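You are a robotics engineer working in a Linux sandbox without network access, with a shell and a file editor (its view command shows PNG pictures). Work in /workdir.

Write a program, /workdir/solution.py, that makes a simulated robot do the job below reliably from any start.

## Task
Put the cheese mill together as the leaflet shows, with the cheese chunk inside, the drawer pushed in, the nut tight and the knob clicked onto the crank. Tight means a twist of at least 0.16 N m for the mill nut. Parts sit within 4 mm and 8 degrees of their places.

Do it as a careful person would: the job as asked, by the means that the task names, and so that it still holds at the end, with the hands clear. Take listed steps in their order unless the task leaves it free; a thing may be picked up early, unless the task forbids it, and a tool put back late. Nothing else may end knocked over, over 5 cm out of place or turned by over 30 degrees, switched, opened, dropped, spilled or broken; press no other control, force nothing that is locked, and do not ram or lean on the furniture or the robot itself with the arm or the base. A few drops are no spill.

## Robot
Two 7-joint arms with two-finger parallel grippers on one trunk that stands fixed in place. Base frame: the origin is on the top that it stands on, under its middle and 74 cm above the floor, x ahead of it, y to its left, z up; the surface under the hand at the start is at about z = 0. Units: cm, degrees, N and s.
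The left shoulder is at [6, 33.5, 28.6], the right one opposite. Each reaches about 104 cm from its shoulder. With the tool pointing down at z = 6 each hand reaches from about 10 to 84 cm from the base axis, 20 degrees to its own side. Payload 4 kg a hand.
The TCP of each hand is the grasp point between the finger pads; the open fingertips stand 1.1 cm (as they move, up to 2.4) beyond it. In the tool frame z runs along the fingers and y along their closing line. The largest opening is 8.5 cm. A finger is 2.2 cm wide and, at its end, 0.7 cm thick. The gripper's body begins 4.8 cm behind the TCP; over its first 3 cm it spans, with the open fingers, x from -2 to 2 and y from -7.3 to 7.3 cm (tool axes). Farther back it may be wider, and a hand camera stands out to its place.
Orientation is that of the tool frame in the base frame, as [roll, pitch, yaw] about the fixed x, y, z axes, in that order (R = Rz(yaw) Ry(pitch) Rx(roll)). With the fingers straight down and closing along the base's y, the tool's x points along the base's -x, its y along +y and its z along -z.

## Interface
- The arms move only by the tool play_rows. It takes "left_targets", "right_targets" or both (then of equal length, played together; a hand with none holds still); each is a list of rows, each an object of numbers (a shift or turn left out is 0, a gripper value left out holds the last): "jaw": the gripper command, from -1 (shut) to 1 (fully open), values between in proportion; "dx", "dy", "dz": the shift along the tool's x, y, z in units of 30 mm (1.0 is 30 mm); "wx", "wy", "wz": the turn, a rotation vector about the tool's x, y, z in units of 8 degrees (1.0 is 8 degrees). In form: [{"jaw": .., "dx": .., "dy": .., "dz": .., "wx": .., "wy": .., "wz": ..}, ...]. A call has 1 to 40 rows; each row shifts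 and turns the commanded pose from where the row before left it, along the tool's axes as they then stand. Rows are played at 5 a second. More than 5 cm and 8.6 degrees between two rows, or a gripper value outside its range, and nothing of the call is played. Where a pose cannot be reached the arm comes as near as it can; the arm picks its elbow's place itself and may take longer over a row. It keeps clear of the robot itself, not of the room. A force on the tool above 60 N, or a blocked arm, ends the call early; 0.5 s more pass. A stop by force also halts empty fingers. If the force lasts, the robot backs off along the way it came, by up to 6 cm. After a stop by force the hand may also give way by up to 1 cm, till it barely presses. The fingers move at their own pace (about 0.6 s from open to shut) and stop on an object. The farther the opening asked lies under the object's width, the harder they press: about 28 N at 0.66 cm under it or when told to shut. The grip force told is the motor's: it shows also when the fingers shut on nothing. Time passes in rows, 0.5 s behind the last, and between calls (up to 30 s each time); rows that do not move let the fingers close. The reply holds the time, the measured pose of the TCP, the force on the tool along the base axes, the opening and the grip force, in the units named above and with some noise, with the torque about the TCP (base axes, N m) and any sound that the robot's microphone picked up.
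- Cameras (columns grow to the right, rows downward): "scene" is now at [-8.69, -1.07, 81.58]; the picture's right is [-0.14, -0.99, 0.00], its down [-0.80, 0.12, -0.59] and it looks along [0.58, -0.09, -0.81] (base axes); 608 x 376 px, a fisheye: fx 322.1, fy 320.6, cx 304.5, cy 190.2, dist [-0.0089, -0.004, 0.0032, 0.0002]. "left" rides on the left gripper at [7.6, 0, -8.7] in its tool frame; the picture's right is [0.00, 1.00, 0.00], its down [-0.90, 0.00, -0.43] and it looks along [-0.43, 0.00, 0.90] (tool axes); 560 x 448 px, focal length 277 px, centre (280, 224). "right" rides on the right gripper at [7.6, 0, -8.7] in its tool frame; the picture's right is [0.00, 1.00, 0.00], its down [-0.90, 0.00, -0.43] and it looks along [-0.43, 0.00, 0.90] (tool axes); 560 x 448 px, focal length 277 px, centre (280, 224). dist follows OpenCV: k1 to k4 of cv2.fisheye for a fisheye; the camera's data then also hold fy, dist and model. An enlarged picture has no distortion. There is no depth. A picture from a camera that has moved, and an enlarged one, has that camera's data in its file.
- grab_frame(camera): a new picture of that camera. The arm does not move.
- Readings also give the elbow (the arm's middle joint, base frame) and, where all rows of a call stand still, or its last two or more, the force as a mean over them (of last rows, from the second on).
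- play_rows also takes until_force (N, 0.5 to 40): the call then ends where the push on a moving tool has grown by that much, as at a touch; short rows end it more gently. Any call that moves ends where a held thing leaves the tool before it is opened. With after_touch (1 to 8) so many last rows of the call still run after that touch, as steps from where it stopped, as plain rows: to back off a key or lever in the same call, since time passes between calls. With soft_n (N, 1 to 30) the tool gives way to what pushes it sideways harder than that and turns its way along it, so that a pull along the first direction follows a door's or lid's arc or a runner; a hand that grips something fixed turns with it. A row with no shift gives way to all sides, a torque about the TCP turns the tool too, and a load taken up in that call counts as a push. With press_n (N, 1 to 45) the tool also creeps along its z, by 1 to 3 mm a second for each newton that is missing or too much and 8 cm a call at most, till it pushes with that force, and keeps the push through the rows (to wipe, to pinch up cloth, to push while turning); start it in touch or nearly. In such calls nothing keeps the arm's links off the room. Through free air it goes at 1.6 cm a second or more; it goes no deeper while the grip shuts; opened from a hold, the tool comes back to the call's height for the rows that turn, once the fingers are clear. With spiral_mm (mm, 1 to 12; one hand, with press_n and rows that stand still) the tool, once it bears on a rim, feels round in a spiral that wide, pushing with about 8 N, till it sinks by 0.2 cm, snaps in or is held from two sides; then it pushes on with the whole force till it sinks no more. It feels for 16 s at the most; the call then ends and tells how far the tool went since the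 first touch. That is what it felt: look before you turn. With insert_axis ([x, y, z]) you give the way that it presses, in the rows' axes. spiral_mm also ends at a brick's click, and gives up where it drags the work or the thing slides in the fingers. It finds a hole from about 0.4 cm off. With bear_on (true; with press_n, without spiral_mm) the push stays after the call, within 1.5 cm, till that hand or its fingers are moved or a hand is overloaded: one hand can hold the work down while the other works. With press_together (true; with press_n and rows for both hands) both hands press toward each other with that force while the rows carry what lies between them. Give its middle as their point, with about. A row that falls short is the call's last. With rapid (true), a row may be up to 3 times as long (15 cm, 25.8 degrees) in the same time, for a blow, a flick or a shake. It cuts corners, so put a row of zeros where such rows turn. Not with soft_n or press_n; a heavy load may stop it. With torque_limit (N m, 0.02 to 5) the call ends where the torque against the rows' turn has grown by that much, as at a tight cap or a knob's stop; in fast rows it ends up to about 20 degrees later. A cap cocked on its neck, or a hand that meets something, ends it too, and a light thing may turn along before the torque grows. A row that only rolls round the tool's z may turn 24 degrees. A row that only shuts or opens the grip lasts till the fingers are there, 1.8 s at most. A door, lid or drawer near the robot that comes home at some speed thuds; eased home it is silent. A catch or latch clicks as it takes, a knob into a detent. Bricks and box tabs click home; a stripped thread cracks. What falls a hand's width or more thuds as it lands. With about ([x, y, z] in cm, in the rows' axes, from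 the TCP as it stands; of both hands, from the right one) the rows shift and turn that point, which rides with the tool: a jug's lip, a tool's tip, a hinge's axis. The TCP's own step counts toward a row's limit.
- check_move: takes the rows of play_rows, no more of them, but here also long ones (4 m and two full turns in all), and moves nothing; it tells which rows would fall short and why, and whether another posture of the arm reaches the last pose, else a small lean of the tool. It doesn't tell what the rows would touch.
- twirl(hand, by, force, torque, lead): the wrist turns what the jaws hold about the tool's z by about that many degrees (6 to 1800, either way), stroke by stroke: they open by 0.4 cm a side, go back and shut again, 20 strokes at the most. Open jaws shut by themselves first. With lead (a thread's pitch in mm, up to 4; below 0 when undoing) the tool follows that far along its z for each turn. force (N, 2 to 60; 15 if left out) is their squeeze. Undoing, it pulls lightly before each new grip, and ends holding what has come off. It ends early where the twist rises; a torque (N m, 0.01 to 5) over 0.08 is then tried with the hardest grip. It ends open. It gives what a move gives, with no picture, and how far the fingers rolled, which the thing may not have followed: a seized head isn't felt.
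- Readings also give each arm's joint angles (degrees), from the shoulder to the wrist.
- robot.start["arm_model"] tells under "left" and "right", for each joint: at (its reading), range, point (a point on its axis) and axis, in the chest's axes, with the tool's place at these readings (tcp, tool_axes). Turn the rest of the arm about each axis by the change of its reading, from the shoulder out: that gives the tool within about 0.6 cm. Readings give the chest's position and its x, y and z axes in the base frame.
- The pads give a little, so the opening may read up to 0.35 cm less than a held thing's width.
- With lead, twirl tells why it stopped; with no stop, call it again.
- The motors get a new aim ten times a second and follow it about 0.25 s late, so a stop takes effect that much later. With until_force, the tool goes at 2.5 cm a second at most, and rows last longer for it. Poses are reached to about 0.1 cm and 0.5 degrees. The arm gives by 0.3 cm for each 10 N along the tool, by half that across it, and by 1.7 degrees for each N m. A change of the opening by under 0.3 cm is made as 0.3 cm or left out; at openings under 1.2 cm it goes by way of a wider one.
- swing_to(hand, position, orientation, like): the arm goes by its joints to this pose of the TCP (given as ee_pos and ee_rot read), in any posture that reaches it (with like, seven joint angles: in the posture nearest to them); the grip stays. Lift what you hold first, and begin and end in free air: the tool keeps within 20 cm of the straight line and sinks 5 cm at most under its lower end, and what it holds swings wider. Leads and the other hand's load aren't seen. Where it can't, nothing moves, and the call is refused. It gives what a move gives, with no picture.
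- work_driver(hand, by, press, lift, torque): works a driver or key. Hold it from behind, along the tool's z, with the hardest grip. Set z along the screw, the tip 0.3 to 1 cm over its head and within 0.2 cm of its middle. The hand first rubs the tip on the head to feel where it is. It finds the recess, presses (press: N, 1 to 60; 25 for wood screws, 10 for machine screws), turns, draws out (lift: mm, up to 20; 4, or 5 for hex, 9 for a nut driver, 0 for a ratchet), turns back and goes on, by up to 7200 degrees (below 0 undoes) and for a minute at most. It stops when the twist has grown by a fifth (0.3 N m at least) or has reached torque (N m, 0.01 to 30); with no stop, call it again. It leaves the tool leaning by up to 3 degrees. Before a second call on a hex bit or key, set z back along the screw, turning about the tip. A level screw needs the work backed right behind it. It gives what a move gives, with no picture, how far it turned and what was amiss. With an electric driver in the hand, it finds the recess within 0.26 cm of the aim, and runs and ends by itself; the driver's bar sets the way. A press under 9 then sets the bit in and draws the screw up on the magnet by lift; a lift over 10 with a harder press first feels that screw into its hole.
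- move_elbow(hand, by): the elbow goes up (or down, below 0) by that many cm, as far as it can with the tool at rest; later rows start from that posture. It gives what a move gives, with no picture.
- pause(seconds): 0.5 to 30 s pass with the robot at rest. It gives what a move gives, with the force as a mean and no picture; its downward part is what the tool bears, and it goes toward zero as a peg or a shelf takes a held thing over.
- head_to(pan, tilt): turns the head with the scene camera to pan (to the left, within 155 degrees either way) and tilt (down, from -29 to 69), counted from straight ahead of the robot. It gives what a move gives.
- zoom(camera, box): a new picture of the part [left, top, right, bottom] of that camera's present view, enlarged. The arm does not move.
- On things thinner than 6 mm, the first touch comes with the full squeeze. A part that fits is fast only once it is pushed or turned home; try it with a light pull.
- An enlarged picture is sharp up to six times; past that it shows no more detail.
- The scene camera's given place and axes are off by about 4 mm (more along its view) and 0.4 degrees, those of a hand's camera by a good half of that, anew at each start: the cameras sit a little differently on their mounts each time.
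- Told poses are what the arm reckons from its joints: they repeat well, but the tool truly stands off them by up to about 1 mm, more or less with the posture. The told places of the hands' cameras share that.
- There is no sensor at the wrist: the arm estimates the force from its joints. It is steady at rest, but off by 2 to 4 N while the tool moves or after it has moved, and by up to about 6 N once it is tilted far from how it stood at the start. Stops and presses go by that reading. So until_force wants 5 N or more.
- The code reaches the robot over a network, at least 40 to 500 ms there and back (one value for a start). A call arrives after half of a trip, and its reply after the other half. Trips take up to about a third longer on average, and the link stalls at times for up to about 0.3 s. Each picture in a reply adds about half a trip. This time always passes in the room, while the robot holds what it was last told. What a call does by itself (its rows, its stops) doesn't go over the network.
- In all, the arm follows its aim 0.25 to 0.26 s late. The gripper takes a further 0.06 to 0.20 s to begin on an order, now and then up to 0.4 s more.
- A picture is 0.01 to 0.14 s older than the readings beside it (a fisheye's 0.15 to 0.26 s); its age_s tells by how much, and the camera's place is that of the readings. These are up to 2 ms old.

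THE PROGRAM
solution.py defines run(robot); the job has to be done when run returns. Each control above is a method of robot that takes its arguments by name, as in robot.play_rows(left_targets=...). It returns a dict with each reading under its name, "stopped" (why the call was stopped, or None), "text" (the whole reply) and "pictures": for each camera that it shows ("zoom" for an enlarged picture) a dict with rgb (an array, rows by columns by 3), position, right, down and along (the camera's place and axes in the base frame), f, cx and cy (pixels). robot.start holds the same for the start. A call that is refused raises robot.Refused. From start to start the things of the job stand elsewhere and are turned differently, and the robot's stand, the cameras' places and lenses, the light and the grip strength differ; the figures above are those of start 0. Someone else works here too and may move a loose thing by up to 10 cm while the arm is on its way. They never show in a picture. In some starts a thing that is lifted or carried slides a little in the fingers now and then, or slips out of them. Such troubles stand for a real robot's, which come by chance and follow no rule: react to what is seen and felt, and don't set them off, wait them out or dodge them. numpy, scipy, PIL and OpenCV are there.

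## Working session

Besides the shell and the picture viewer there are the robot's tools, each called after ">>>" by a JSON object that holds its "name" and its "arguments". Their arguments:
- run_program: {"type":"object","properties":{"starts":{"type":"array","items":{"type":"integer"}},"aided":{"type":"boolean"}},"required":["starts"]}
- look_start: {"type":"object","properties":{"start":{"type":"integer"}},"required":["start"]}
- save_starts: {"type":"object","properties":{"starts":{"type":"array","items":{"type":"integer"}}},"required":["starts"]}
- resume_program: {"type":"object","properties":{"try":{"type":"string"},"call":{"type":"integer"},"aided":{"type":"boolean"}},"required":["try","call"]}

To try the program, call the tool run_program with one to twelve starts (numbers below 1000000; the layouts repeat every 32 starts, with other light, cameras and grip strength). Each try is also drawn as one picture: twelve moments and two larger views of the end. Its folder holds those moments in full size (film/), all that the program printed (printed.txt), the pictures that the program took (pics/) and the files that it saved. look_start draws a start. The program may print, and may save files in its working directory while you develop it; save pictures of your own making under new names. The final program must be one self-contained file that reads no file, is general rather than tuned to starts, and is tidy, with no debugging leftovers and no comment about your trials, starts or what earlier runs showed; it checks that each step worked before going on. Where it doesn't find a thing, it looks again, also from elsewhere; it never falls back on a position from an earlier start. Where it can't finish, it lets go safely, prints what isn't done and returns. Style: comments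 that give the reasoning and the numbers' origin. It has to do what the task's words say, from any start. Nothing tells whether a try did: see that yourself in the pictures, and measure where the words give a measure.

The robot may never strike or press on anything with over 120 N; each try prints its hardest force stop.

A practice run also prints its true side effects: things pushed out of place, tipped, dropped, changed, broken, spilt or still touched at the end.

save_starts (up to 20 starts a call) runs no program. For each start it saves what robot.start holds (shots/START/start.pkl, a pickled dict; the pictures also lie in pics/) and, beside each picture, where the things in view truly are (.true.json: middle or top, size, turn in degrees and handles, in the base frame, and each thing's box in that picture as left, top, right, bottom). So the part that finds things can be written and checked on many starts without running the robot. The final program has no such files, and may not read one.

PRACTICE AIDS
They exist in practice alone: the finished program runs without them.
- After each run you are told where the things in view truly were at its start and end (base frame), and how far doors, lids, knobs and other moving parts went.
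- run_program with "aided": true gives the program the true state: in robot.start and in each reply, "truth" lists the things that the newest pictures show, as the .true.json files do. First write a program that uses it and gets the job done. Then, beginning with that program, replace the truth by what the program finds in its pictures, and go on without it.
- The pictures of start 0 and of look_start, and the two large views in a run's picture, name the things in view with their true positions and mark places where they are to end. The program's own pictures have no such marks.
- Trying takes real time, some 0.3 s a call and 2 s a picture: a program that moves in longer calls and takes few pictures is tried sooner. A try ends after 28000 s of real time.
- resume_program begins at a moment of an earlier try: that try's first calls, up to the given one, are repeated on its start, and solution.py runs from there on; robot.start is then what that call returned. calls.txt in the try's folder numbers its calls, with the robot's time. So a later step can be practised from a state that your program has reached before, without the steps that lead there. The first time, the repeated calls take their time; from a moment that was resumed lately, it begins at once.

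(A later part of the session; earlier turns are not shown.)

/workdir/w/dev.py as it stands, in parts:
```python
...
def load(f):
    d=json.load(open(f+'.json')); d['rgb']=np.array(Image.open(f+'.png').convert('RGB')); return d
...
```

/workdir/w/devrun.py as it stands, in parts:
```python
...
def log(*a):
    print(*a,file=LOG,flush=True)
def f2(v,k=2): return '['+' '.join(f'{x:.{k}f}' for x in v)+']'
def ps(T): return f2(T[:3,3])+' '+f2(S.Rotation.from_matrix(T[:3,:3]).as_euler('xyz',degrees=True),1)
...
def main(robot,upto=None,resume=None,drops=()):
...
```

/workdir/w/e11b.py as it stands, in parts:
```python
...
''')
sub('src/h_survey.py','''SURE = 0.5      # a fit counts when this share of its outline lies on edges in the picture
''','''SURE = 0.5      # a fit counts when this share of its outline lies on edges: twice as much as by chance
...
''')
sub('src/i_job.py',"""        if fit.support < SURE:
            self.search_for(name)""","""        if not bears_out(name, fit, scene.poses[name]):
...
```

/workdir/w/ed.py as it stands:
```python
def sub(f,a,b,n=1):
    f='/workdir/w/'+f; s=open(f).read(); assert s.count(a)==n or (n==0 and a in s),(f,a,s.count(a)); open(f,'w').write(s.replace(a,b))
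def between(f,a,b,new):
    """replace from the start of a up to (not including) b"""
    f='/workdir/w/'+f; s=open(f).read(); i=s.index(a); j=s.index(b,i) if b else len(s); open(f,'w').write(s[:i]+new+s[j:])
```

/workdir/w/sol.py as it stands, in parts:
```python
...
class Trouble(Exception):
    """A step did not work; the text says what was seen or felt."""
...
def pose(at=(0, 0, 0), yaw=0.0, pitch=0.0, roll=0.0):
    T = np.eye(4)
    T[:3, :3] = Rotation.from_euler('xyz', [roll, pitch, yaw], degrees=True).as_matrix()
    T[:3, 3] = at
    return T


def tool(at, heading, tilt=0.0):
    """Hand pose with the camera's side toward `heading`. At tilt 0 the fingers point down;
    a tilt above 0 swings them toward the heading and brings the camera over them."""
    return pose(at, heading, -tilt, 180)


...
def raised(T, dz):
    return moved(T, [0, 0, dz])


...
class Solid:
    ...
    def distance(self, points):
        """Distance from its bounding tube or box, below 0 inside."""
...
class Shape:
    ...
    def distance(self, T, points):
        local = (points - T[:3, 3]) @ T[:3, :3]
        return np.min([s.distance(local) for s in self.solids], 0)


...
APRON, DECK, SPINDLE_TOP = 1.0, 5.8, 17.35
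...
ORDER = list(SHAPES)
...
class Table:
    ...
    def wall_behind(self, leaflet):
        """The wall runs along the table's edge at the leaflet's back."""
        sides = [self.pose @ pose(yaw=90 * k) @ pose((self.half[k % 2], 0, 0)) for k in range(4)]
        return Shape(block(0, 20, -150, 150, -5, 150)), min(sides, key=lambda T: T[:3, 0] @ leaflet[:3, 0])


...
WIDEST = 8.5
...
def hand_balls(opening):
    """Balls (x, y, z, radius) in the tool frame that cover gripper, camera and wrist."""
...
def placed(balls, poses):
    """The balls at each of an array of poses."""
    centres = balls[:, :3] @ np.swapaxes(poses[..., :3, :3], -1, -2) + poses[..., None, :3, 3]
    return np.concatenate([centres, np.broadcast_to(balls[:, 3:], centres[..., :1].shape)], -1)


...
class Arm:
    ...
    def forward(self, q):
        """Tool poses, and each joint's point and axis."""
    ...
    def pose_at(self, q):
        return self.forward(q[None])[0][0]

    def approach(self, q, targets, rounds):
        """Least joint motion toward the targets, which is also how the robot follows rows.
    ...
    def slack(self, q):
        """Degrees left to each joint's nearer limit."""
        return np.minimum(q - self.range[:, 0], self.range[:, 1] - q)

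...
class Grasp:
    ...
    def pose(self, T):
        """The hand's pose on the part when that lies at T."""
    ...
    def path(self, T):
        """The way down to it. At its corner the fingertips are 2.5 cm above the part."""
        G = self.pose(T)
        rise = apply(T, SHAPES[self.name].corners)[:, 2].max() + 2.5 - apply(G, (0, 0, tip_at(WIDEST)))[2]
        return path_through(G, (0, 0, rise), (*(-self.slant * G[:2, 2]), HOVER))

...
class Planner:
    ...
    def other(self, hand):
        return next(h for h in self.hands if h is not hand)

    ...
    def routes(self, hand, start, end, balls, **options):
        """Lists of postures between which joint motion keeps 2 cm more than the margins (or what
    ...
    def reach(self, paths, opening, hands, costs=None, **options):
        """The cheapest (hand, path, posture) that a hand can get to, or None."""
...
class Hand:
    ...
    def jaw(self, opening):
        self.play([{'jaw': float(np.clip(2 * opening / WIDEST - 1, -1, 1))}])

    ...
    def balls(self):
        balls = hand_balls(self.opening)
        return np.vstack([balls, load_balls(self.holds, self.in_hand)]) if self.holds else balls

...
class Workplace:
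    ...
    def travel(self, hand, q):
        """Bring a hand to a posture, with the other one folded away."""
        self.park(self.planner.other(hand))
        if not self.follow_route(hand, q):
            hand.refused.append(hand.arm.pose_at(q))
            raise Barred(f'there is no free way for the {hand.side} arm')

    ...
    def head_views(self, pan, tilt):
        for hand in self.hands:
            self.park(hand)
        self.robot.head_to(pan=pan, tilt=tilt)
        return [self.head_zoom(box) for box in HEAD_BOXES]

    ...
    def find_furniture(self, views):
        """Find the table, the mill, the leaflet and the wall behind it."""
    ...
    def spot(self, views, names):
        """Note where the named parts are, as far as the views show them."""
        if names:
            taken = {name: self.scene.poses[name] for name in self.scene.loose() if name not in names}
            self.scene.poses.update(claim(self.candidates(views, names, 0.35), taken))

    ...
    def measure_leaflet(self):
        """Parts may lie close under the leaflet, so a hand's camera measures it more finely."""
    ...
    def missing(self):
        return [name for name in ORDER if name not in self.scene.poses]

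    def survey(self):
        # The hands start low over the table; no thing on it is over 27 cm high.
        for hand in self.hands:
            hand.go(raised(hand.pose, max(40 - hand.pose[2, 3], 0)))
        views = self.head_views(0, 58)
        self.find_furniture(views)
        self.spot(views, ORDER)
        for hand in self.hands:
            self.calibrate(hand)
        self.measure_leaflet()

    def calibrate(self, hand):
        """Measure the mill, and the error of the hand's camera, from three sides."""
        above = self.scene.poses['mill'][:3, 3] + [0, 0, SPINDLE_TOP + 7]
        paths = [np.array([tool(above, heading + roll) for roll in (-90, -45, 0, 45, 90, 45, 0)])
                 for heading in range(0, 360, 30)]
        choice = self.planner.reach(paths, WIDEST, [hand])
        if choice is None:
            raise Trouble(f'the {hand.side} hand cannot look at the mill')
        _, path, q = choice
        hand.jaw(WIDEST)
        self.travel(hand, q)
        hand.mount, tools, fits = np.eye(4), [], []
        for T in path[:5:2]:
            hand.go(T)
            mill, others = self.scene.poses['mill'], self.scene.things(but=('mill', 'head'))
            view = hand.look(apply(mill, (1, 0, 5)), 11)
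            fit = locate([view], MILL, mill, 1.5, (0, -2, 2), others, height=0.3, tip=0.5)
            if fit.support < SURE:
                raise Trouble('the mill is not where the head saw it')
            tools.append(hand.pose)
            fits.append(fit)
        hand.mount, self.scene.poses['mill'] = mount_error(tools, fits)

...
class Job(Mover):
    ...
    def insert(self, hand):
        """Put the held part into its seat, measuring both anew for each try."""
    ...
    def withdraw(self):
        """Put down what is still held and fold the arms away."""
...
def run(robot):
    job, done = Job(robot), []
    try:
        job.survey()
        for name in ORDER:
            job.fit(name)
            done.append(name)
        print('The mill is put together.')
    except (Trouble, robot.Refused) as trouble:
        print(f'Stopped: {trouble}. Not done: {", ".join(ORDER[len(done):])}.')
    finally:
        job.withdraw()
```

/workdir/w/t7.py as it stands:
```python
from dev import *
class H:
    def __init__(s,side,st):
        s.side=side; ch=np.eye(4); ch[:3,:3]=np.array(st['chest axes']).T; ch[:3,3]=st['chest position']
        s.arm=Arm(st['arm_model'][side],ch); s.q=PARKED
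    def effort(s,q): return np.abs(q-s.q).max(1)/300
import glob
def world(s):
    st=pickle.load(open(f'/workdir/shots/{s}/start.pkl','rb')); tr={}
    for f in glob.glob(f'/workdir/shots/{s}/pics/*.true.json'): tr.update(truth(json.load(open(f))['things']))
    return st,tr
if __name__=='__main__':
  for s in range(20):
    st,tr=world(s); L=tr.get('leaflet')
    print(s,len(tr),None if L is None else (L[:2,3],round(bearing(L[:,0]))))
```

```bash
cd /workdir/w; cat > t65.py <<'E'
from t7 import *
import os
class Fake:
    def __init__(s,st): s.start=st
for s in sorted(map(int,os.listdir('/workdir/shots'))):
    st,_=world(s); P,table,tr=pickle.load(open(f'/tmp/scene{s%32}.pkl','rb'))
    W=Job(Fake(st)); X=Job(Fake(st)); sc=X.scene; sc.poses.update(P); sc.table=table; sc.shapes['wall']=table.wall_behind(P['leaflet'])[0]
    if 'leaflet' in tr: sc.poses['leaflet']=tr['leaflet']
    sc.margins.update(leaflet=0,wall=0)
    line=f'{s}:'
    def clr(h,qs,only):
        T,spine=h.arm.spine(qs); tubes=np.concatenate([spine,np.full((*spine.shape[:2],1),4.8)],2)
        b=np.concatenate([tubes[:,4:13],placed(hand_balls(8.5),T)],1)
        return (sc.shapes[only].distance(sc.poses[only],b[...,:3])-b[...,3]).min(1)
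    for h in W.hands:
        z0=h.pose[2,3]; q=h.q[None]
        for z in np.arange(z0,40,.5):
            n=h.arm.approach(q,raised(h.pose,z-z0)[None],3)[0]
            if h.arm.slack(n).min()<0: break
            q=n
        h.q=q[0]; line+=f' {h.side[0]} {h.pose[:3,3].round()}->{h.arm.pose_at(h.q)[2,3]:.0f}'
    for h in W.hands:
        r=next(W.planner.routes(h,h.q,PARKED,h.balls(),beside=W.planner.other(h).q),None)
        if r is None: line+=' NOROUTE'; continue
        qs=np.vstack([np.linspace(a,b,30) for a,b in zip([h.q]+r,r)]); h.q=PARKED
        line+=f' | {len(r)}'
        for k in ('wall','leaflet'):
            c=clr(h,qs,k); line+=f' {k[0]}{c[0]:.0f}/{c.min():.0f}'+('!!' if c.min()<3 else '')
        line+=f' z{h.arm.forward(qs)[0][:,2,3].min():.0f}-{h.arm.spine(qs)[1][...,2].max():.0f}'
    print(line)
E
python3 t65.py 2>&1 | sed 's/\. / /g; s/\.\]/]/g; s/  */ /g' | tail -62
```

```text
0: l [43 15 36]->40 r [ 46 -28 34]->40 | 1 w22/22 l24/24 z40-87 | 1 w19/19 l18/18 z40-87
1: l [36 11 42]->42 r [ 37 -28 37]->40 | 1 w32/29 l33/32 z42-87 | 1 w32/32 l32/32 z40-87
2: l [43 41 37]->40 r [38 1 34]->40 | 1 w22/20 l25/25 z40-87 | 1 w28/23 l29/28 z40-87
3: l [46 7 39]->40 r [ 36 -28 39]->40 | 1 w21/21 l16/16 z40-87 | 1 w30/30 l25/25 z40-87
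4: l [54 -1 30]->40 r [ 37 -45 39]->40 | 2 w12/12 l16/16 z40-87 | 1 w29/26 l31/31 z40-87
5: l [46 -0 37]->40 r [ 36 -52 35]->40 | 1 w16/15 l19/19 z40-87 | 1 w26/21 l31/31 z40-87
6: l [35 13 42]->42 r [ 41 -21 36]->40 | 1 w33/29 l33/32 z42-87 | 1 w27/26 l28/26 z40-87
7: l [48 31 33]->40 r [ 43 -17 37]->40 | 1 w18/18 l22/22 z40-87 | 1 w24/24 l26/25 z40-87
8: l [44 14 34]->39 r [ 39 -24 34]->40 | 1 w49/49 l44/44 z39-87 | 1 w2/2!! l14/14 z40-87
9: l [42 18 35]->40 r [ 42 -19 38]->40 | 1 w55/54 l49/49 z40-87 | 1 w2/2!! l18/18 z40-87
10: l [41 21 32]->40 r [ 40 -22 33]->40 | 1 w55/53 l52/52 z40-87 | 1 w1/1!! l16/16 z40-87
11: l [33 17 41]->41 r [ 35 -14 42]->42 | 1 w52/52 l48/48 z41-87 | 1 w5/4 l23/23 z42-87
12: l [47 27 32]->40 r [ 36 -10 41]->41 | 1 w19/19 l24/24 z40-87 | 1 w31/27 l32/31 z41-87
13: l [54 6 35]->40 r [ 41 -36 35]->40 | 1 w14/14 l16/16 z40-87 | 1 w28/28 l26/26 z40-87
14: l [46 1 37]->40 r [ 49 -39 34]->40 | 1 w16/15 l17/17 z40-87 | 1 w13/13 l24/24 z40-87
15: l [46 -2 43]->43 r [ 32 -48 43]->43 | 1 w15/14 l20/20 z43-88 | 1 w29/23 l33/33 z43-87
16: l [42 19 33]->40 r [ 36 -11 42]->42 | 1 w55/55 l50/50 z40-87 | 1 w7/4 l26/26 z42-87
17: l [46 3 40]->40 r [ 36 -29 36]->40 | 1 w20/20 l23/23 z40-87 | 1 w30/30 l32/32 z40-87
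18: l [35 13 38]->40 r [ 43 -15 33]->40 | 1 w48/48 l42/42 z40-87 | 1 w3/3 l18/18 z40-87
19: l [35 15 42]->42 r [ 42 -19 33]->40 | 1 w51/51 l48/48 z42-87 | 1 w4/4 l18/18 z40-87
96: l [43 17 33]->40 r [ 42 -18 32]->40 | 1 w23/23 l25/25 z40-87 | 1 w23/23 l21/21 z40-87
97: l [36 11 41]->41 r [ 41 -21 37]->40 | 1 w32/29 l33/32 z41-87 | 1 w28/26 l27/25 z40-87
98: l [33 32 40]->40 r [46 2 37]->40 | 1 w32/29 l33/32 z40-87 | 1 w20/18 l21/21 z40-87
99: l [37 9 41]->41 r [ 37 -28 33]->40 | 1 w30/26 l23/23 z41-87 | 1 w30/30 l24/24 z40-87
100: l [54 -2 33]->39 r [ 40 -46 42]->42 | 2 w12/12 l16/16 z39-87 | 1 w26/24 l30/30 z42-87
101: l [54 -4 33]->38 r [ 38 -52 36]->40 | 2 w7/7 l12/12 z38-87 | 1 w24/20 l29/29 z40-87
102: l [43 17 35]->40 r [ 41 -21 33]->40 | 1 w25/25 l25/25 z40-87 | 1 w27/26 l28/26 z40-87
103: l [33 17 40]->40 r [ 42 -18 34]->40 | 1 w33/29 l35/33 z40-87 | 1 w25/24 l26/26 z40-87
104: l [36 10 39]->40 r [ 34 -17 43]->43 | 1 w45/45 l41/41 z40-87 | 1 w5/3 l21/21 z43-87
105: l [43 17 36]->40 r [ 36 -11 42]->42 | 1 w53/53 l48/48 z40-87 | 1 w8/4 l26/26 z42-87
106: l [41 21 35]->40 r [ 40 -22 32]->40 | 1 w55/55 l52/52 z40-87 | 1 w1/1!! l16/16 z40-87
107: l [34 16 42]->42 r [ 42 -19 35]->40 | 1 w51/51 l48/48 z42-87 | 1 w1/1!! l17/17 z40-87
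108: l [32 20 39]->40 r [ 42 -19 32]->40 | 1 w35/30 l35/34 z40-87 | 1 w25/24 l26/26 z40-87
109: l [54 7 34]->40 r [ 40 -37 35]->40 | 1 w14/14 l16/16 z40-87 | 1 w28/28 l27/27 z40-87
110: l [37 8 42]->42 r [ 45 -44 32]->39 | 1 w25/21 l26/26 z42-87 | 1 w17/16 l30/30 z39-87
111: l [46 -5 38]->40 r [ 41 -56 38]->40 | 1 w15/13 l18/18 z40-87 | 1 w20/17 l30/30 z40-87
112: l [42 19 33]->40 r [ 36 -12 40]->40 | 1 w55/55 l50/50 z40-87 | 1 w6/5 l24/24 z40-87
113: l [37 9 33]->40 r [ 34 -31 43]->43 | 1 w30/26 l31/30 z40-87 | 1 w32/31 l35/34 z43-87
114: l [42 18 35]->40 r [ 44 -12 33]->40 | 1 w53/53 l46/46 z40-87 | 1 w5/5 l20/20 z40-87
115: l [33 19 41]->41 r [ 43 -17 36]->40 | 1 w54/54 l50/50 z41-87 | 1 w3/3 l20/20 z40-87
129: l [36 10 42]->42 r [ 41 -21 35]->40 | 1 w32/29 l33/32 z42-87 | 1 w27/26 l27/26 z40-87
131: l [36 10 38]->40 r [ 37 -27 38]->40 | 1 w30/27 l23/22 z40-87 | 1 w29/29 l24/24 z40-87
133: l [37 -6 43]->43 r [ 44 -45 35]->40 | 1 w25/20 l28/27 z43-87 | 1 w17/16 l22/22 z40-87
136: l [36 10 35]->40 r [ 33 -18 40]->40 | 1 w45/45 l41/41 z40-87 | 1 w4/3!! l18/18 z40-87
137: l [34 16 37]->40 r [ 36 -11 40]->40 | 1 w53/53 l48/48 z40-87 | 1 w7/5 l24/24 z40-87
138: l [35 13 40]->40 r [ 41 -21 36]->40 | 1 w48/48 l46/46 z40-87 | 1 w1/1!! l17/17 z40-87
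139: l [43 16 34]->40 r [ 36 -11 36]->40 | 1 w52/52 l47/47 z40-87 | 1 w6/4 l23/23 z40-87
143: l [54 -5 30]->37 r [ 43 -46 36]->40 | 2 w7/7 l11/11 z37-87 | 1 w18/17 l23/23 z40-87
144: l [41 20 33]->40 r [ 44 -14 33]->40 | 1 w56/56 l51/51 z40-87 | 1 w5/5 l22/22 z40-87
146: l [33 18 39]->40 r [ 34 -16 41]->41 | 1 w53/53 l46/46 z40-87 | 1 w5/4 l19/19 z41-87
147: l [39 24 35]->40 r [ 44 -12 32]->40 | 1 w60/56 l54/54 z40-87 | 1 w6/5 l19/19 z40-87
168: l [43 16 35]->40 r [ 41 -21 32]->40 | 1 w51/51 l46/46 z40-87 | 1 w2/2!! l15/15 z40-87
169: l [47 27 33]->40 r [ 44 -13 33]->40 | 1 w64/58 l57/57 z40-87 | 1 w6/6 l22/22 z40-87
170: l [33 17 42]->42 r [ 35 -13 41]->41 | 1 w51/51 l51/51 z42-87 | 1 w4/3 l24/24 z41-87
171: l [42 20 38]->40 r [ 36 -12 37]->40 | 1 w55/55 l50/50 z40-87 | 1 w5/4 l23/23 z40-87
175: l [46 -1 38]->40 r [ 41 -43 38]->40 | 1 w15/14 l18/18 z40-87 | 1 w20/18 l23/23 z40-87
176: l [33 18 42]->42 r [ 42 -19 33]->40 | 1 w54/54 l51/51 z42-87 | 1 w2/2!! l18/18 z40-87
178: l [35 13 37]->40 r [ 42 -19 32]->40 | 1 w48/48 l42/42 z40-87 | 1 w2/2!! l15/15 z40-87
207: l [45 -8 37]->40 r [ 41 -52 39]->40 | 1 w16/12 l18/18 z40-88 | 1 w20/18 l27/27 z40-87
239: l [54 -5 32]->37 r [ 38 -56 33]->40 | 2 w7/7 l10/10 z37-87 | 1 w23/19 l31/31 z40-87
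```

```bash
cd /workdir/w; cat > t66.py <<'E'
from t7 import *
import os
class Fake:
    def __init__(s,st): s.start=st
for s in sorted(map(int,os.listdir('/workdir/shots'))):
    if s%32 not in (8,9,10,11,16,18,19): continue
    st,_=world(s); P,table,tr=pickle.load(open(f'/tmp/scene{s%32}.pkl','rb'))
    W=Job(Fake(st)); h=W.hands[1]; q=h.q[None]; z0=h.pose[2,3]
    ey=lambda q: h.arm.forward(q)[1][:,3,1]
    y0=ey(q)[0]
    for z in np.arange(z0,40,.5):
        n=h.arm.approach(q,raised(h.pose,z-z0)[None],3)[0]
        if h.arm.slack(n).min()<0: break
        q=n
    print(s,f'{y0:.1f} {ey(q)[0]:.1f} {ey(np.linspace(q[0],PARKED,20)).min():.1f} noraise {ey(np.linspace(h.q,PARKED,20)).min():.1f} wall {P["wall"][1,3]:.1f}',end=' ; ')
E
python3 t66.py 2>&1 | tail -5
```

```text
8 -36.7 -36.4 -36.4 noraise -36.7 wall -42.7 ; 9 -37.2 -37.1 -37.1 noraise -37.2 wall -44.3 ; 10 -36.8 -36.5 -36.5 noraise -36.8 wall -41.9 ; 11 -33.0 -33.0 -33.9 noraise -33.9 wall -43.2 ; 16 -30.2 -30.2 -35.4 noraise -35.4 wall -43.8 ; 18 -35.0 -34.7 -34.7 noraise -35.0 wall -42.9 ; 19 -35.2 -35.0 -35.0 noraise -35.2 wall -43.6 ; 104 -33.2 -33.2 -34.7 noraise -34.7 wall -42.7 ; 105 -29.8 -29.8 -35.3 noraise -35.3 wall -44.3 ; 106 -36.7 -36.2 -36.2 noraise -36.7 wall -41.9 ; 107 -37.1 -36.8 -36.8 noraise -37.1 wall -43.2 ; 112 -32.1 -32.1 -34.2 noraise -34.2 wall -43.8 ; 114 -33.0 -32.6 -33.6 noraise -33.6 wall -42.9 ; 115 -35.6 -35.4 -35.4 noraise -35.6 wall -43.6 ; 136 -33.8 -33.8 -35.5 noraise -35.5 wall -42.7 ; 137 -31.7 -31.7 -34.3 noraise -34.3 wall -44.3 ; 138 -36.1 -36.0 -36.0 noraise -36.1 wall -41.9 ; 139 -31.7 -31.7 -34.3 noraise -34.3 wall -43.2 ; 144 -34.2 -33.8 -33.9 noraise -34.2 wall -43.8 ; 146 -33.1 -33.1 -34.8 noraise -34.8 wall -42.9 ; 147 -33.0 -32.5 -33.6 noraise -33.6 wall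 -43.6 ; 168 -36.6 -36.2 -36.2 noraise -36.6 wall -42.7 ; 169 -33.9 -33.5 -33.7 noraise -33.9 wall -44.3 ; 170 -32.6 -32.6 -34.1 noraise -34.1 wall -41.9 ; 171 -32.1 -32.1 -34.2 noraise -34.2 wall -43.2 ; 176 -37.1 -36.7 -36.7 noraise -37.1 wall -43.8 ; 178 -37.1 -36.7 -36.7 noraise -37.1 wall -42.9 ; 
```

```bash
cd /workdir/w; python3 - <<'E'
from ed import *
between('src/h_survey.py','''    def survey(self):''','''        _, path, q = choice
        hand.jaw(WIDEST)
        self.travel(hand, q)
        hand.mount, tools''','''    def survey(self):
        """Find and measure all that is on the table; after a trouble, again with the head turned a little."""
        # Nothing on the table is over 27 cm high. The hands start near that and rise as far as they can.
        for hand in self.hands:
            hand.line(raised(hand.pose, max(40 - hand.pose[2, 3], 0)))
        for pan, tilt in ((0, 58), (8, 55), (-8, 61)):
            try:
                views = self.head_views(pan, tilt)
                self.find_furniture(views)
                self.spot(views, ORDER)
                for hand in self.hands:
                    self.calibrate(hand)
                self.measure_leaflet()
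                return
            except Trouble as trouble:
                print(f'Looking again: {trouble}.')
                self.hands.reverse()        # one arm may have to go first to let the other by
        raise Trouble('the table could not be surveyed')

    def calibrate(self, hand):
        """Measure the mill, and the error of the hand's camera, from three sides. A hand that
        cannot get there goes by its camera's told place."""
        above = self.scene.poses['mill'][:3, 3] + [0, 0, SPINDLE_TOP + 7]
        paths = [np.array([tool(above, heading + roll) for roll in (-90, -45, 0, 45, 90, 45, 0)])
                 for heading in range(0, 360, 30)]
        choice = self.planner.reach(paths, WIDEST, [hand])
        if choice is None:
            return
''')
sub('src/i_job.py','''    except (Trouble, robot.Refused) as trouble:
        print(f'Stopped: {trouble}. Not done: {", ".join(ORDER[len(done):])}.')
    finally:
        job.withdraw()''','''    except Exception as trouble:        # whatever stops the job, the hands still have to come clear
        print(f'Stopped: {trouble}. Not done: {", ".join(ORDER[len(done):])}.')
    job.withdraw()''')
E
sh build.sh; grep -n "hands\[" sol.py; awk 'length>120' sol.py | wc -l
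cat > /workdir/solution.py <<'E'
import sys
sys.path.insert(0,'/workdir/w')
import devrun
def run(robot):
    devrun.main(robot)
E
```

```text
0
```

```bash
cd /workdir/w; cat >> devrun.py <<'E'
def fail_survey(k):
    """dev only: the first k surveys end in a trouble, to try the second look"""
    left=[k]; ml=S.Job.measure_leaflet
    def g(self):
        t=self.scene.table; log('@@ table',ps(t.pose),f2(t.half),'wall',ps(self.scene.poses['wall']),'missing',self.missing())
        if left[0]: left[0]-=1; raise S.Trouble('forced')
        return ml(self)
    S.Job.measure_leaflet=g
E
cat > /workdir/solution.py <<'E'
import sys
sys.path.insert(0,'/workdir/w')
import devrun
def run(robot):
    devrun.fail_survey(1+int(abs(robot.start["left_ee_pos"][0])*100)%2)
    devrun.main(robot)
E
```

```text
(no output)
```

>>> {"name": "run_program", "arguments": {"starts": [79,81,82,83,143,101], "aided": true}}

```text
start 79: the program ran to its end; ended at 1210 s after 531 calls; force stops 0; side effects: none; picture: runs/045_start79/film.png
truly, at the start (base frame, cm): mill drawer middle [38.2, -9.1, 1.7], turned 168.0 degrees; grating disc middle [17.5, 15.4, 0.8], turned 170.0 degrees; cheese chunk middle [8.9, 2.3, 1.7], turned 41.0 degrees; mill barrel middle [36.5, 17.2, 3.5], turned 2.0 degrees; press plate middle [31.6, -21.5, 3.3], turned 90.0 degrees; mill lid middle [32.4, -34.1, 1.3], turned 94.0 degrees; mill crank middle [10.2, -22.4, 0.9], turned -96.0 degrees; crank knob middle [17.0, -3.3, 1.3], turned 77.0 degrees; mill nut middle [22.8, -28.9, 0.7], turned 129.0 degrees; leaflet middle [53.8, -10.1, 13.3], turned -89.0 degrees
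truly, at the end (base frame, cm): mill drawer middle [26.5, -5.1, 2.7], turned -90.0 degrees; grating disc middle [28.1, -5.0, 6.6], turned -145.0 degrees; cheese chunk middle [28.0, -7.1, 7.7], turned -90.0 degrees; mill barrel middle [28.0, -5.0, 9.5], turned 17.0 degrees; press plate middle [28.0, -5.0, 12.7], turned 89.0 degrees; mill lid middle [28.1, -5.0, 13.7], turned 109.0 degrees; mill crank middle [28.1, -8.4, 15.9], turned -90.0 degrees; crank knob middle [28.1, -12.3, 17.0], turned 5.0 degrees; mill nut middle [28.0, -5.0, 16.8], turned 142.0 degrees
Looking again: forced.

start 81: the program ran to its end; ended at 1149 s after 514 calls; force stops 0; side effects: none; picture: runs/045_start81/film.png
truly, at the start (base frame, cm): mill drawer middle [42.5, -4.7, 1.7], turned -169.0 degrees; grating disc middle [13.8, 15.1, 0.8], turned 16.0 degrees; cheese chunk middle [21.3, 24.4, 1.7], turned 177.0 degrees; mill barrel middle [41.9, 32.2, 3.5], turned 171.0 degrees; press plate middle [12.5, -21.6, 3.3], turned -116.0 degrees; mill lid middle [29.0, -21.1, 1.3], turned 148.0 degrees; mill crank middle [10.8, -0.7, 0.9], turned -61.0 degrees; crank knob middle [32.2, -11.1, 1.3], turned 149.0 degrees; mill nut middle [26.3, -35.6, 0.7], turned -102.0 degrees; leaflet middle [60.8, -6.9, 13.3], turned -90.0 degrees
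truly, at the end (base frame, cm): mill drawer middle [31.5, -0.1, 2.7], turned -90.0 degrees; grating disc middle [33.0, 0.0, 6.6], turned -11.0 degrees; cheese chunk middle [33.2, -2.0, 7.7], turned -90.0 degrees; mill barrel middle [33.1, 0.0, 9.5], turned 138.0 degrees; press plate middle [33.0, 0.0, 12.7], turned -89.0 degrees; mill lid middle [33.1, 0.0, 13.7], turned 148.0 degrees; mill crank middle [33.0, -3.4, 15.9], turned -90.0 degrees; crank knob middle [33.0, -7.3, 17.0], turned -168.0 degrees; mill nut middle [33.0, 0.0, 16.8], turned -87.0 degrees
Looking again: forced.
Trying again: the drawer slipped out of the fingers.
Trying again: the drawer slipped out of the fingers.
Trying again: the crank slipped out of the fingers.

start 82: the program ran to its end; ended at 996 s after 453 calls; force stops 0; side effects: none; picture: runs/045_start82/film.png
truly, at the start (base frame, cm): mill drawer middle [73.2, 12.0, 1.7], turned -118.0 degrees; grating disc middle [96.1, 3.2, 0.8], turned -15.0 degrees; cheese chunk middle [71.2, -0.3, 1.7], turned 10.0 degrees; mill barrel middle [81.8, -5.1, 3.5], turned -90.0 degrees; press plate middle [60.7, 13.9, 3.3], turned 13.0 degrees; mill lid middle [36.9, 18.8, 1.3], turned -111.0 degrees; mill crank middle [40.8, 7.9, 0.9], turned 147.0 degrees; crank knob middle [37.1, -1.8, 1.3], turned 176.0 degrees; mill nut middle [25.9, -15.9, 0.7], turned -57.0 degrees; leaflet middle [54.7, -26.5, 13.3], turned -176.0 degrees
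truly, at the end (base frame, cm): mill drawer middle [59.9, -1.5, 2.7], turned -180.0 degrees; grating disc middle [60.1, -3.0, 6.6], turned 13.0 degrees; cheese chunk middle [58.0, -3.0, 7.7], turned 180.0 degrees; mill barrel middle [60.0, -3.0, 9.5], turned -60.0 degrees; press plate middle [60.0, -3.0, 12.7], turned 1.0 degrees; mill lid middle [60.0, -3.1, 13.7], turned -156.0 degrees; mill crank middle [56.7, -3.2, 15.9], turned -177.0 degrees; crank knob middle [52.8, -3.4, 17.0], turned -162.0 degrees; mill nut middle [60.0, -3.0, 16.8], turned -26.0 degrees
Looking again: forced.

start 83: the program ran to its end; ended at 970 s after 429 calls; force stops 0; side effects: none; picture: runs/045_start83/film.png
truly, at the start (base frame, cm): mill drawer middle [64.6, 6.1, 1.7], turned 21.0 degrees; grating disc middle [76.3, -10.9, 0.8], turned 95.0 degrees; cheese chunk middle [91.8, 4.5, 1.7], turned -163.0 degrees; mill barrel middle [34.4, -8.6, 3.5], turned 41.0 degrees; press plate middle [27.9, 23.0, 3.3], turned -40.0 degrees; mill lid middle [18.8, 0.8, 1.3], turned 60.0 degrees; mill crank middle [38.1, 7.6, 0.9], turned 113.0 degrees; crank knob middle [39.4, 16.0, 1.3], turned 88.0 degrees; mill nut middle [51.3, -15.5, 0.7], turned -117.0 degrees; leaflet middle [44.0, -31.1, 13.3], turned 179.0 degrees
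truly, at the end (base frame, cm): mill drawer middle [50.0, -1.5, 2.7], turned -180.0 degrees; grating disc middle [50.0, -2.9, 6.6], turned 98.0 degrees; cheese chunk middle [48.0, -3.0, 7.7], turned 179.0 degrees; mill barrel middle [50.1, -3.0, 9.5], turned 57.0 degrees; press plate middle [50.0, -3.0, 12.7], turned -60.0 degrees; mill lid middle [50.0, -3.0, 13.7], turned 120.0 degrees; mill crank middle [46.6, -3.0, 15.9], turned 180.0 degrees; crank knob middle [42.7, -3.0, 17.0], turned 156.0 degrees; mill nut middle [50.0, -3.0, 16.8], turned -117.0 degrees
Looking again: forced.
Trying again: the knob slipped out of the fingers.

start 143: the program ran to its end; ended at 1288 s after 619 calls; force stops 0; side effects: none; picture: runs/045_start143/film.png
truly, at the start (base frame, cm): mill drawer middle [38.2, -9.1, 1.7], turned 168.0 degrees; grating disc middle [17.5, 15.4, 0.8], turned 170.0 degrees; mill barrel middle [36.5, 17.2, 3.5], turned 2.0 degrees; press plate middle [31.6, -21.5, 3.3], turned 90.0 degrees; mill lid middle [32.4, -34.1, 1.3], turned 94.0 degrees; mill crank middle [10.2, -22.4, 0.9], turned -96.0 degrees; crank knob middle [17.0, -3.3, 1.3], turned 77.0 degrees; mill nut middle [22.8, -28.9, 0.7], turned 129.0 degrees; leaflet middle [53.8, -10.1, 13.3], turned -89.0 degrees
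truly, at the end (base frame, cm): mill drawer middle [26.5, -5.0, 2.7], turned -90.0 degrees; grating disc middle [28.0, -4.9, 6.6], turned -144.0 degrees; cheese chunk middle [28.0, -7.1, 7.7], turned -90.0 degrees; mill barrel middle [28.0, -5.0, 9.5], turned 21.0 degrees; press plate middle [28.0, -5.0, 12.7], turned 89.0 degrees; mill lid middle [28.0, -5.0, 13.7], turned 109.0 degrees; mill crank middle [28.0, -8.4, 15.9], turned -91.0 degrees; crank knob middle [27.9, -12.3, 17.0], turned 107.0 degrees; mill nut middle [28.0, -5.0, 16.8], turned 144.0 degrees
Looking again: forced.
Looking again: forced.
Trying again: the drawer slipped out of the fingers.
Trying again: the barrel slipped out of the fingers.
Trying again: the knob is not on its pin.

start 101: the program ran to its end; ended at 1091 s after 454 calls; force stops 0; side effects: none; picture: runs/045_start101/film.png
truly, at the start (base frame, cm): mill drawer middle [19.9, 2.4, 1.7], turned -36.0 degrees; grating disc middle [24.9, 22.3, 0.8], turned 119.0 degrees; cheese chunk middle [38.3, -12.3, 1.7], turned -158.0 degrees; mill barrel middle [31.9, -0.1, 3.5], turned -128.0 degrees; press plate middle [38.7, -37.8, 3.3], turned -93.0 degrees; mill lid middle [29.4, -50.8, 1.3], turned -34.0 degrees; mill crank middle [1.2, -15.2, 0.9], turned 97.0 degrees; crank knob middle [12.0, -20.3, 1.3], turned 155.0 degrees; mill nut middle [28.5, -28.6, 0.7], turned 106.0 degrees; leaflet middle [55.2, -11.4, 13.3], turned -90.0 degrees
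truly, at the end (base frame, cm): mill drawer middle [26.5, -15.0, 2.7], turned -90.0 degrees; grating disc middle [28.0, -14.9, 6.6], turned 112.0 degrees; mill barrel middle [28.0, -15.0, 9.5], turned 172.0 degrees; mill lid middle [28.1, -15.0, 13.7], turned -79.0 degrees; mill crank middle [28.1, -18.4, 15.9], turned -89.0 degrees; crank knob middle [28.1, -22.3, 17.0], turned -4.0 degrees; mill nut middle [28.0, -15.0, 16.8], turned 107.0 degrees
Looking again: forced.
Looking again: forced.
```

```bash
cd /workdir; grep -h '@@ table' runs/045_*/log.txt | cut -c1-170; for s in 143; do awk '/== knob/{f=1} f' runs/045_start$s/log.txt | cut -c1-170 | grep -v -E 'swing_to|watch' | awk '/> insert/{g++} g>=1' | head -60; done; grep -E 'check (cheese|plate)' runs/045_start101/log.txt | cut -c1-170; grep -h '@@' runs/036_*/log.txt | cut -c1-120 | head -20
```

```text
@@ table [27.21 -15.33 0.00] [0.0 0.0 0.3] [41.34 65.24] wall [68.55 -15.12 0.00] [0.0 0.0 0.3] missing []
@@ table [27.35 -15.25 0.00] [0.0 0.0 0.2] [41.23 65.15] wall [68.58 -15.08 0.00] [0.0 0.0 0.2] missing []
@@ table [27.29 -15.37 0.00] [0.0 0.0 0.3] [41.21 65.18] wall [68.51 -15.12 0.00] [0.0 0.0 0.3] missing []
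@@ table [26.08 -5.05 0.00] [0.0 0.0 89.9] [65.23 41.01] wall [67.10 -5.14 0.00] [0.0 0.0 -0.1] missing ['crank']
@@ table [26.07 -5.17 0.00] [0.0 0.0 89.9] [65.25 41.01] wall [67.08 -5.21 0.00] [0.0 0.0 -0.1] missing []
@@ table [26.08 -4.94 0.00] [0.0 0.0 89.9] [65.21 41.01] wall [67.09 -5.02 0.00] [0.0 0.0 -0.1] missing []
@@ table [28.39 -5.88 0.00] [0.0 0.0 0.3] [41.47 65.42] wall [69.85 -5.69 0.00] [0.0 0.0 0.3] missing []
@@ table [28.52 -5.55 0.00] [0.0 0.0 0.2] [41.55 65.60] wall [70.07 -5.39 0.00] [0.0 0.0 0.2] missing []
@@ table [31.52 0.04 0.00] [0.0 0.0 0.2] [40.80 65.04] wall [72.32 0.17 0.00] [0.0 0.0 0.2] missing []
@@ table [31.51 -0.06 0.00] [0.0 0.0 0.1] [40.89 64.98] wall [72.40 0.00 0.00] [0.0 0.0 0.1] missing []
@@ table [60.13 -1.70 0.00] [0.0 0.0 89.8] [41.19 65.54] wall [60.01 -42.89 0.00] [0.0 0.0 -90.2] missing []
@@ table [60.00 -1.58 0.00] [0.0 0.0 89.9] [41.14 65.53] wall [59.94 -42.72 0.00] [0.0 0.0 -90.1] missing []
@@ table [49.29 -2.55 0.00] [0.0 0.0 89.7] [41.21 65.26] wall [49.04 -43.75 0.00] [0.0 0.0 -90.3] missing []
@@ table [49.47 -2.54 0.00] [0.0 0.0 89.7] [41.17 65.25] wall [49.26 -43.71 0.00] [0.0 0.0 -90.3] missing []
> insert left
#490 t1090 l 1r  [26.45 -9.74 22.80] [-179.9 -0.1 -60.8] F[1 1 -1] o2.04 
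   fit130 see_seat crank sup 0.87 seen 0.50 [28.00 -5.15 14.97] [-0.1 0.0 -90.3] moved [-0.01 -0.15 0.01] 0.5deg
#492 t1092 l 2r  [27.95 -12.32 22.21] [-179.9 -0.2 -60.3] F[-0 1 -1] o2.04 
   fit131 see_load knob sup 0.16 seen 0.63 [27.87 -12.44 18.69] [-0.1 0.0 164.6] moved [-0.09 -0.11 -0.01] 0.1deg err[0.17 -0.44 -4.06]
#494 t1093 l 4r {'until_force': 7} [27.94 -12.23 20.67] [-179.9 -0.2 -60.3] F[1 0 1] o2.04 
#495 t1094 l 1r  [27.96 -12.24 20.70] [-179.9 -0.3 -60.3] F[1 0 1] o2.04 
#496 t1095 l 1r  [27.95 -12.33 20.73] [-179.9 -0.3 -60.3] F[1 1 0] o2.04 
#497 t1096 l 1r  [27.93 -12.32 20.58] [-179.9 -0.2 -60.3] F[1 1 1] o2.04 
#498 t1096 l 1r  [27.94 -12.32 20.70] [-179.9 -0.3 -60.3] F[1 1 0] o2.04 
#499 t1099 l 8r {'until_force': 7} [27.97 -12.29 19.29] [-179.9 -0.3 -60.3] F[-0 1 -0] o2.04 
#500 t1100 l 4r  [27.97 -12.27 18.91] [-179.9 -0.2 -60.3] F[-1 2 -1] o2.04 
#501 t1101 l jaw-0.11  [27.97 -12.28 18.91] [-179.9 -0.2 -60.3] F[-1 2 -1] o3.76 heard: thud, thud
#502 t1103 l 5r  [27.97 -12.24 21.49] [-179.9 -0.3 -60.3] F[0 2 -1] o3.76 
#503 t1104 l 2r  [27.96 -12.27 24.92] [-179.9 -0.2 -60.3] F[1 0 -1] o3.76 
> press_knob left
#504 t1105 l jaw-1.00  [27.97 -12.27 24.91] [-179.9 -0.2 -60.3] F[1 0 -1] o0.0 
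#505 t1107 l 6r  [27.89 -12.14 21.82] [-179.9 -0.2 -60.3] F[0 1 0] o0.0 
#506 t1109 l 9r {'until_force': 7} [27.90 -12.17 20.03] [-179.9 -0.2 -60.3] F[0 2 0] o0.0 
!! Trouble in press_knob : the knob is not on its pin
> back_off left
#507 t1111 l 5r {'until_force': 14} [27.87 -12.16 22.58] [-179.9 -0.3 -60.3] F[0 2 -1] o0.0 
> back_off right
> search_for knob 
#508 t1112 l jaw1.00  [27.87 -12.17 22.58] [-179.9 -0.3 -60.3] F[0 2 -1] o8.53 
> identify knob 
#511 t1116 l jaw1.00  [26.58 -2.50 28.95] [180.0 -24.9 -60.0] F[1 0 -0] o8.53 
#514 t1119 l jaw1.00  [12.94 -16.40 16.89] [-179.9 -0.2 -60.2] F[1 1 0] o8.53 
   ident4 knob sup 0.81 lean 75 low -0.07 [10.81 -13.05 1.17] true [10.80 -13.10 1.20]
> take knob left w2.5 tilt 0 slant 0 seat False
#517 t1144 l jaw-0.11  [14.96 -12.94 16.87] [179.9 -0.1 0.1] F[-0 -0 -0] o3.76 
   fit133 inspect knob sup 0.87 seen 1.00 [11.63 -14.25 0.73] [-0.6 74.5 125.2] moved [0.03 0.04 -0.04] 2.1deg err[-0.04 0.06 -0.06]
#521 t1149 l 1r  [10.44 -12.53 16.68] [180.0 0.0 -54.5] F[1 -0 -1] o3.8 
#522 t1151 l 6r  [10.37 -12.54 6.12] [180.0 0.0 -54.5] F[-1 1 2] o3.8 
   fit134 inspect knob sup 0.80 seen 1.00 [11.66 -14.28 0.69] [-0.8 73.7 125.3] moved [0.03 -0.02 -0.03] 0.8deg err[-0.01 0.03 -0.07]
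#524 t1152 l 1r  [10.39 -12.59 5.54] [-180.0 0.0 -54.0] F[-1 2 1] o3.8 
#525 t1154 l 8r {'until_force': 9} [10.47 -12.64 2.63] [-180.0 0.0 -54.0] F[-1 3 1] o3.76 
#526 t1155 l 1r  [10.37 -12.49 2.64] [-180.0 0.0 -54.0] F[-0 2 1] o3.8 
#527 t1155 l 1r  [10.38 -12.64 2.66] [-180.0 0.0 -54.0] F[-0 3 0] o3.8 
#528 t1156 l 1r  [10.49 -12.65 2.78] [-180.0 0.0 -54.0] F[-1 2 -0] o3.8 
#529 t1157 l 1r  [10.36 -12.54 2.56] [-180.0 0.0 -54.0] F[0 1 -0] o3.8 
#530 t1158 l 1r  [10.48 -12.56 2.70] [-180.0 0.0 -54.0] F[-0 1 -1] o3.8 
#531 t1158 l 1r  [10.38 -12.51 2.67] [-180.0 0.0 -54.0] F[-0 1 -1] o3.8 
#532 t1160 l jaw-1.00  [10.39 -12.51 2.67] [-180.0 0.0 -54.0] F[-0 1 -1] o2.48 
#533 t1161 l 4r  [10.42 -12.61 6.21] [-180.0 -0.1 -54.0] F[1 2 -1] o2.48 
#534 t1163 l 6r  [10.40 -12.59 16.67] [-180.0 0.0 -54.0] F[0 2 -1] o2.48 
> set_down left 
   fit135 see_load knob sup 0.82 seen 0.90 [11.33 -19.15 14.89] [1.4 77.4 135.8] moved [-0.01 -0.03 0.04] 2.4deg err[-0.03 -0.07 -0.07]
#537 t1167 l 7r  [9.81 -17.55 4.36] [-180.0 0.7 -44.5] F[1 1 0] o2.48 
   fit136 see_load knob sup 0.82 seen 0.90 [11.34 -19.09 2.38] [-0.1 75.2 134.6] moved [-0.00 -0.01 -0.02] 0.2deg err[-0.02 -0.03 -0.03]
#539 t1169 l 7r {'until_force': 7} [9.82 -17.52 3.05] [180.0 0.8 -44.5] F[1 0 -0] o2.48 
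#540 t1170 l 3r  [9.80 -17.58 2.69] [180.0 0.8 -44.5] F[2 1 1] o2.48 
#541 t1171 l jaw-0.11  [9.80 -17.58 2.68] [180.0 0.7 -44.0] F[2 1 0] o3.8 
#542 t1173 l 6r  [9.84 -17.59 5.90] [180.0 0.7 -43.9] F[0 1 -1] o3.8 
#543 t1175 l 6r  [9.78 -17.54 16.92] [179.9 0.7 -43.9] F[1 1 -1] o3.8 
> search_for knob
#544 t1176 l jaw1.00  [9.78 -17.54 16.88] [-180.0 0.7 -44.4] F[1 2 -1] o8.53 
> identify knob 
#547 t1182 l jaw1.00  [11.34 -16.25 28.91] [179.8 -24.8 -90.1] F[1 1 -1] o8.53 
#550 t1188 l jaw1.00  [14.41 -18.08 16.97] [179.8 -0.1 0.0] F[-1 2 1] o8.53 
   fit70 check cheese sup 0.60 seen 0.71 [27.94 -16.97 5.87] [1.2 -0.0 -89.3] moved [-0.04 -0.03 -0.07] 1.6deg err[0.00 0.13 -0.13]
   fit84 check plate sup 0.82 seen 0.91 [27.90 -15.10 9.26] [-0.2 -0.5 -90.3] moved [-0.10 -0.15 -0.08] 0.5deg err[-0.09 -0.07 -0.14]
@@ off 21.641330748923625
@@ truth {'cheese': ('[32.90 -12.00 7.70]', -92), 'crank': ('[32.90 -13.40 15.90]', -93), 'nut': ('[33.00 -10.00 16.80]'
@@ off -2.016923891779445
@@ truth {'cheese': ('[32.90 -12.00 7.70]', -92), 'crank': ('[31.50 -13.00 15.90]', -116), 'nut': ('[33.00 -10.00 16.80]
@@ off -26.13015926959273
@@ truth {'cheese': ('[32.90 -12.00 7.70]', -92), 'crank': ('[31.50 -13.00 15.90]', -116), 'nut': ('[33.00 -10.00 16.80]
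@@ off -1.4631063716930677
@@ truth {'cheese': ('[32.90 -12.00 7.70]', -92), 'crank': ('[32.90 -13.30 15.90]', -91), 'nut': ('[33.00 -10.00 16.80]'
@@ off 98.48929855348524
@@ truth {'cheese': ('[32.90 -12.00 7.70]', -92), 'crank': ('[32.90 -13.30 15.90]', -91), 'nut': ('[33.00 -10.00 16.80]'
@@ off 38.158017409124724
@@ truth {'cheese': ('[32.80 -12.00 7.70]', -95), 'crank': ('[30.00 -11.50 15.90]', -152), 'nut': ('[33.00 -10.00 16.80]
@@ off -0.022933695581050375
@@ truth {'cheese': ('[32.80 -12.00 7.70]', -96), 'crank': ('[29.80 -9.40 15.90]', 170), 'nut': ('[33.00 -10.00 16.80]',
@@ off -100.00238982977842
@@ truth {'cheese': ('[32.80 -12.00 7.70]', -96), 'crank': ('[29.80 -9.40 15.90]', 170), 'nut': ('[33.00 -10.00 16.80]',
@@ off -41.38606026760011
@@ truth {'cheese': ('[32.80 -12.00 7.70]', -95), 'crank': ('[30.90 -12.40 15.90]', -131), 'nut': ('[33.00 -10.00 16.80]
@@ off -1.5518559860257781
@@ truth {'cheese': ('[32.80 -12.00 7.70]', -95), 'crank': ('[32.90 -13.20 15.90]', -91), 'nut': ('[33.00 -10.00 16.80]'
```

```bash
cd /workdir; awk '/== knob/{f=1} f' runs/045_start143/log.txt | cut -c1-170 | awk '/> insert/{exit} 1' | tail -32; ls runs/045_start143/fit1[23]*.jpg | tail -14
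```

```text
#460 swing_to REFUSED it found no way there; nothing moved
#461 t1038 r swing_to  [18.64 -26.48 17.96] [-137.4 5.4 85.5] F[2 0 0] o2.48 q[-13 28 -32 122 1 75 61] 
#462 t1042 r swing_to  [11.96 -18.45 16.89] [179.8 -59.6 164.9] F[2 0 0] o2.48 q[-19 46 -46 128 -8 64 141] 
   fit125 see_load knob sup 0.99 seen 0.74 [10.35 -18.01 14.13] [-0.1 0.2 164.8] moved [-0.01 -0.00 0.05] 0.1deg err[-0.06 -0.01 0.08]
#464 t1045 r 7r  [11.85 -18.43 4.20] [179.9 -59.6 164.8] F[2 1 0] o2.48 
   fit126 see_load knob sup 0.92 seen 0.74 [10.23 -17.98 1.48] [-0.0 0.2 164.7] moved [-0.01 0.01 0.04] 0.1deg err[-0.08 0.02 0.13]
#466 t1047 r 7r {'until_force': 7} [11.95 -18.44 3.01] [179.9 -59.6 164.8] F[2 0 2] o2.48 
#467 t1048 r 4r  [11.96 -18.45 2.84] [179.6 -60.0 165.5] F[4 1 7] o2.48 
#468 t1050 r jaw-0.11  [11.96 -18.44 2.84] [179.6 -60.1 165.5] F[2 0 2] o3.84 
#469 t1052 r 5r  [14.28 -19.15 4.07] [179.6 -60.1 165.5] F[2 1 -0] o3.84 
#470 t1054 r 7r  [11.91 -18.51 16.69] [179.6 -60.0 165.5] F[3 -0 -1] o3.84 
> back_off right
> aim_crank
> see_crank
#471 t1057 r jaw1.00  [11.92 -18.51 16.66] [179.7 -60.1 165.5] F[3 -0 -1] o8.53 
#472 t1059 r swing_to  [29.27 -26.21 21.07] [-160.3 -17.2 131.7] F[1 -0 -0] o8.53 q[-14 22 -33 110 4 77 113] 
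#473 t1062 r swing_to  [24.50 -2.97 30.65] [179.9 0.1 149.9] F[1 -1 0] o8.53 q[38 8 -23 99 3 74 88] 
> take knob left w2.5 tilt 0 slant 0 seat True
#475 t1065 l jaw-0.11  [37.22 26.28 68.76] [-171.8 -54.1 -12.5] F[0 0 -3] o3.84 
#476 t1070 r swing_to  [37.13 -26.33 68.72] [172.1 -54.4 12.5] F[-0 -0 -1] o8.53 q[-3 -25 -11 75 0 75 -0] 
#477 t1073 l swing_to  [39.82 -2.19 46.22] [172.4 -26.4 -31.8] F[0 2 1] o3.84 q[41 5 -4 80 -1 68 -12] 
#478 t1076 l swing_to  [10.21 -18.01 17.56] [-179.8 -0.2 -60.0] F[-0 1 0] o3.84 q[88 34 4 85 -2 62 -23] 
   fit127 watch knob sup 0.97 seen 1.00 [10.33 -17.89 -0.00] [-0.0 -0.0 165.0] moved [0.05 0.14 -0.00] 0.0deg err[-0.07 0.11 -0.05]
   fit128 inspect knob sup 0.87 seen 1.00 [10.36 -18.00 -0.01] [0.0 0.0 165.0] moved [0.04 -0.11 -0.01] 0.0deg err[-0.04 0.00 -0.06]
#481 t1078 l 1r  [10.39 -18.03 17.65] [-179.9 -0.2 -59.9] F[-0 1 -0] o3.84 
#482 t1080 l 6r  [10.30 -17.96 6.57] [-179.9 -0.1 -59.9] F[-0 1 0] o3.84 
   fit129 inspect knob sup 0.96 seen 1.00 [10.38 -18.08 -0.03] [-0.0 -0.0 165.0] moved [0.01 -0.08 -0.02] 0.0deg err[-0.02 -0.08 -0.08]
#484 t1081 l 1r  [10.40 -18.14 6.06] [-179.9 -0.2 -59.9] F[0 1 1] o3.84 
#485 t1084 l 7r {'until_force': 9} [10.41 -18.06 3.48] [-179.9 -0.2 -59.9] F[0 0 0] o3.84 
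#486 t1084 l jaw-1.00  [10.41 -18.05 3.48] [-179.9 -0.2 -59.9] F[0 0 0] o2.48 
#487 t1086 l 4r  [10.39 -18.03 6.63] [-179.9 -0.2 -59.9] F[1 1 -2] o2.48 
#488 t1088 l 6r  [10.40 -18.10 17.58] [-179.9 -0.2 -59.9] F[-1 0 -0] o2.04 
runs/045_start143/fit123_inspect_knob.jpg
runs/045_start143/fit124_inspect_knob.jpg
runs/045_start143/fit125_see_load_knob.jpg
runs/045_start143/fit126_see_load_knob.jpg
runs/045_start143/fit128_inspect_knob.jpg
runs/045_start143/fit129_inspect_knob.jpg
runs/045_start143/fit130_see_seat_crank.jpg
runs/045_start143/fit131_see_load_knob.jpg
runs/045_start143/fit133_inspect_knob.jpg
runs/045_start143/fit134_inspect_knob.jpg
runs/045_start143/fit135_see_load_knob.jpg
runs/045_start143/fit136_see_load_knob.jpg
runs/045_start143/fit138_inspect_knob.jpg
runs/045_start143/fit139_inspect_knob.jpg
```

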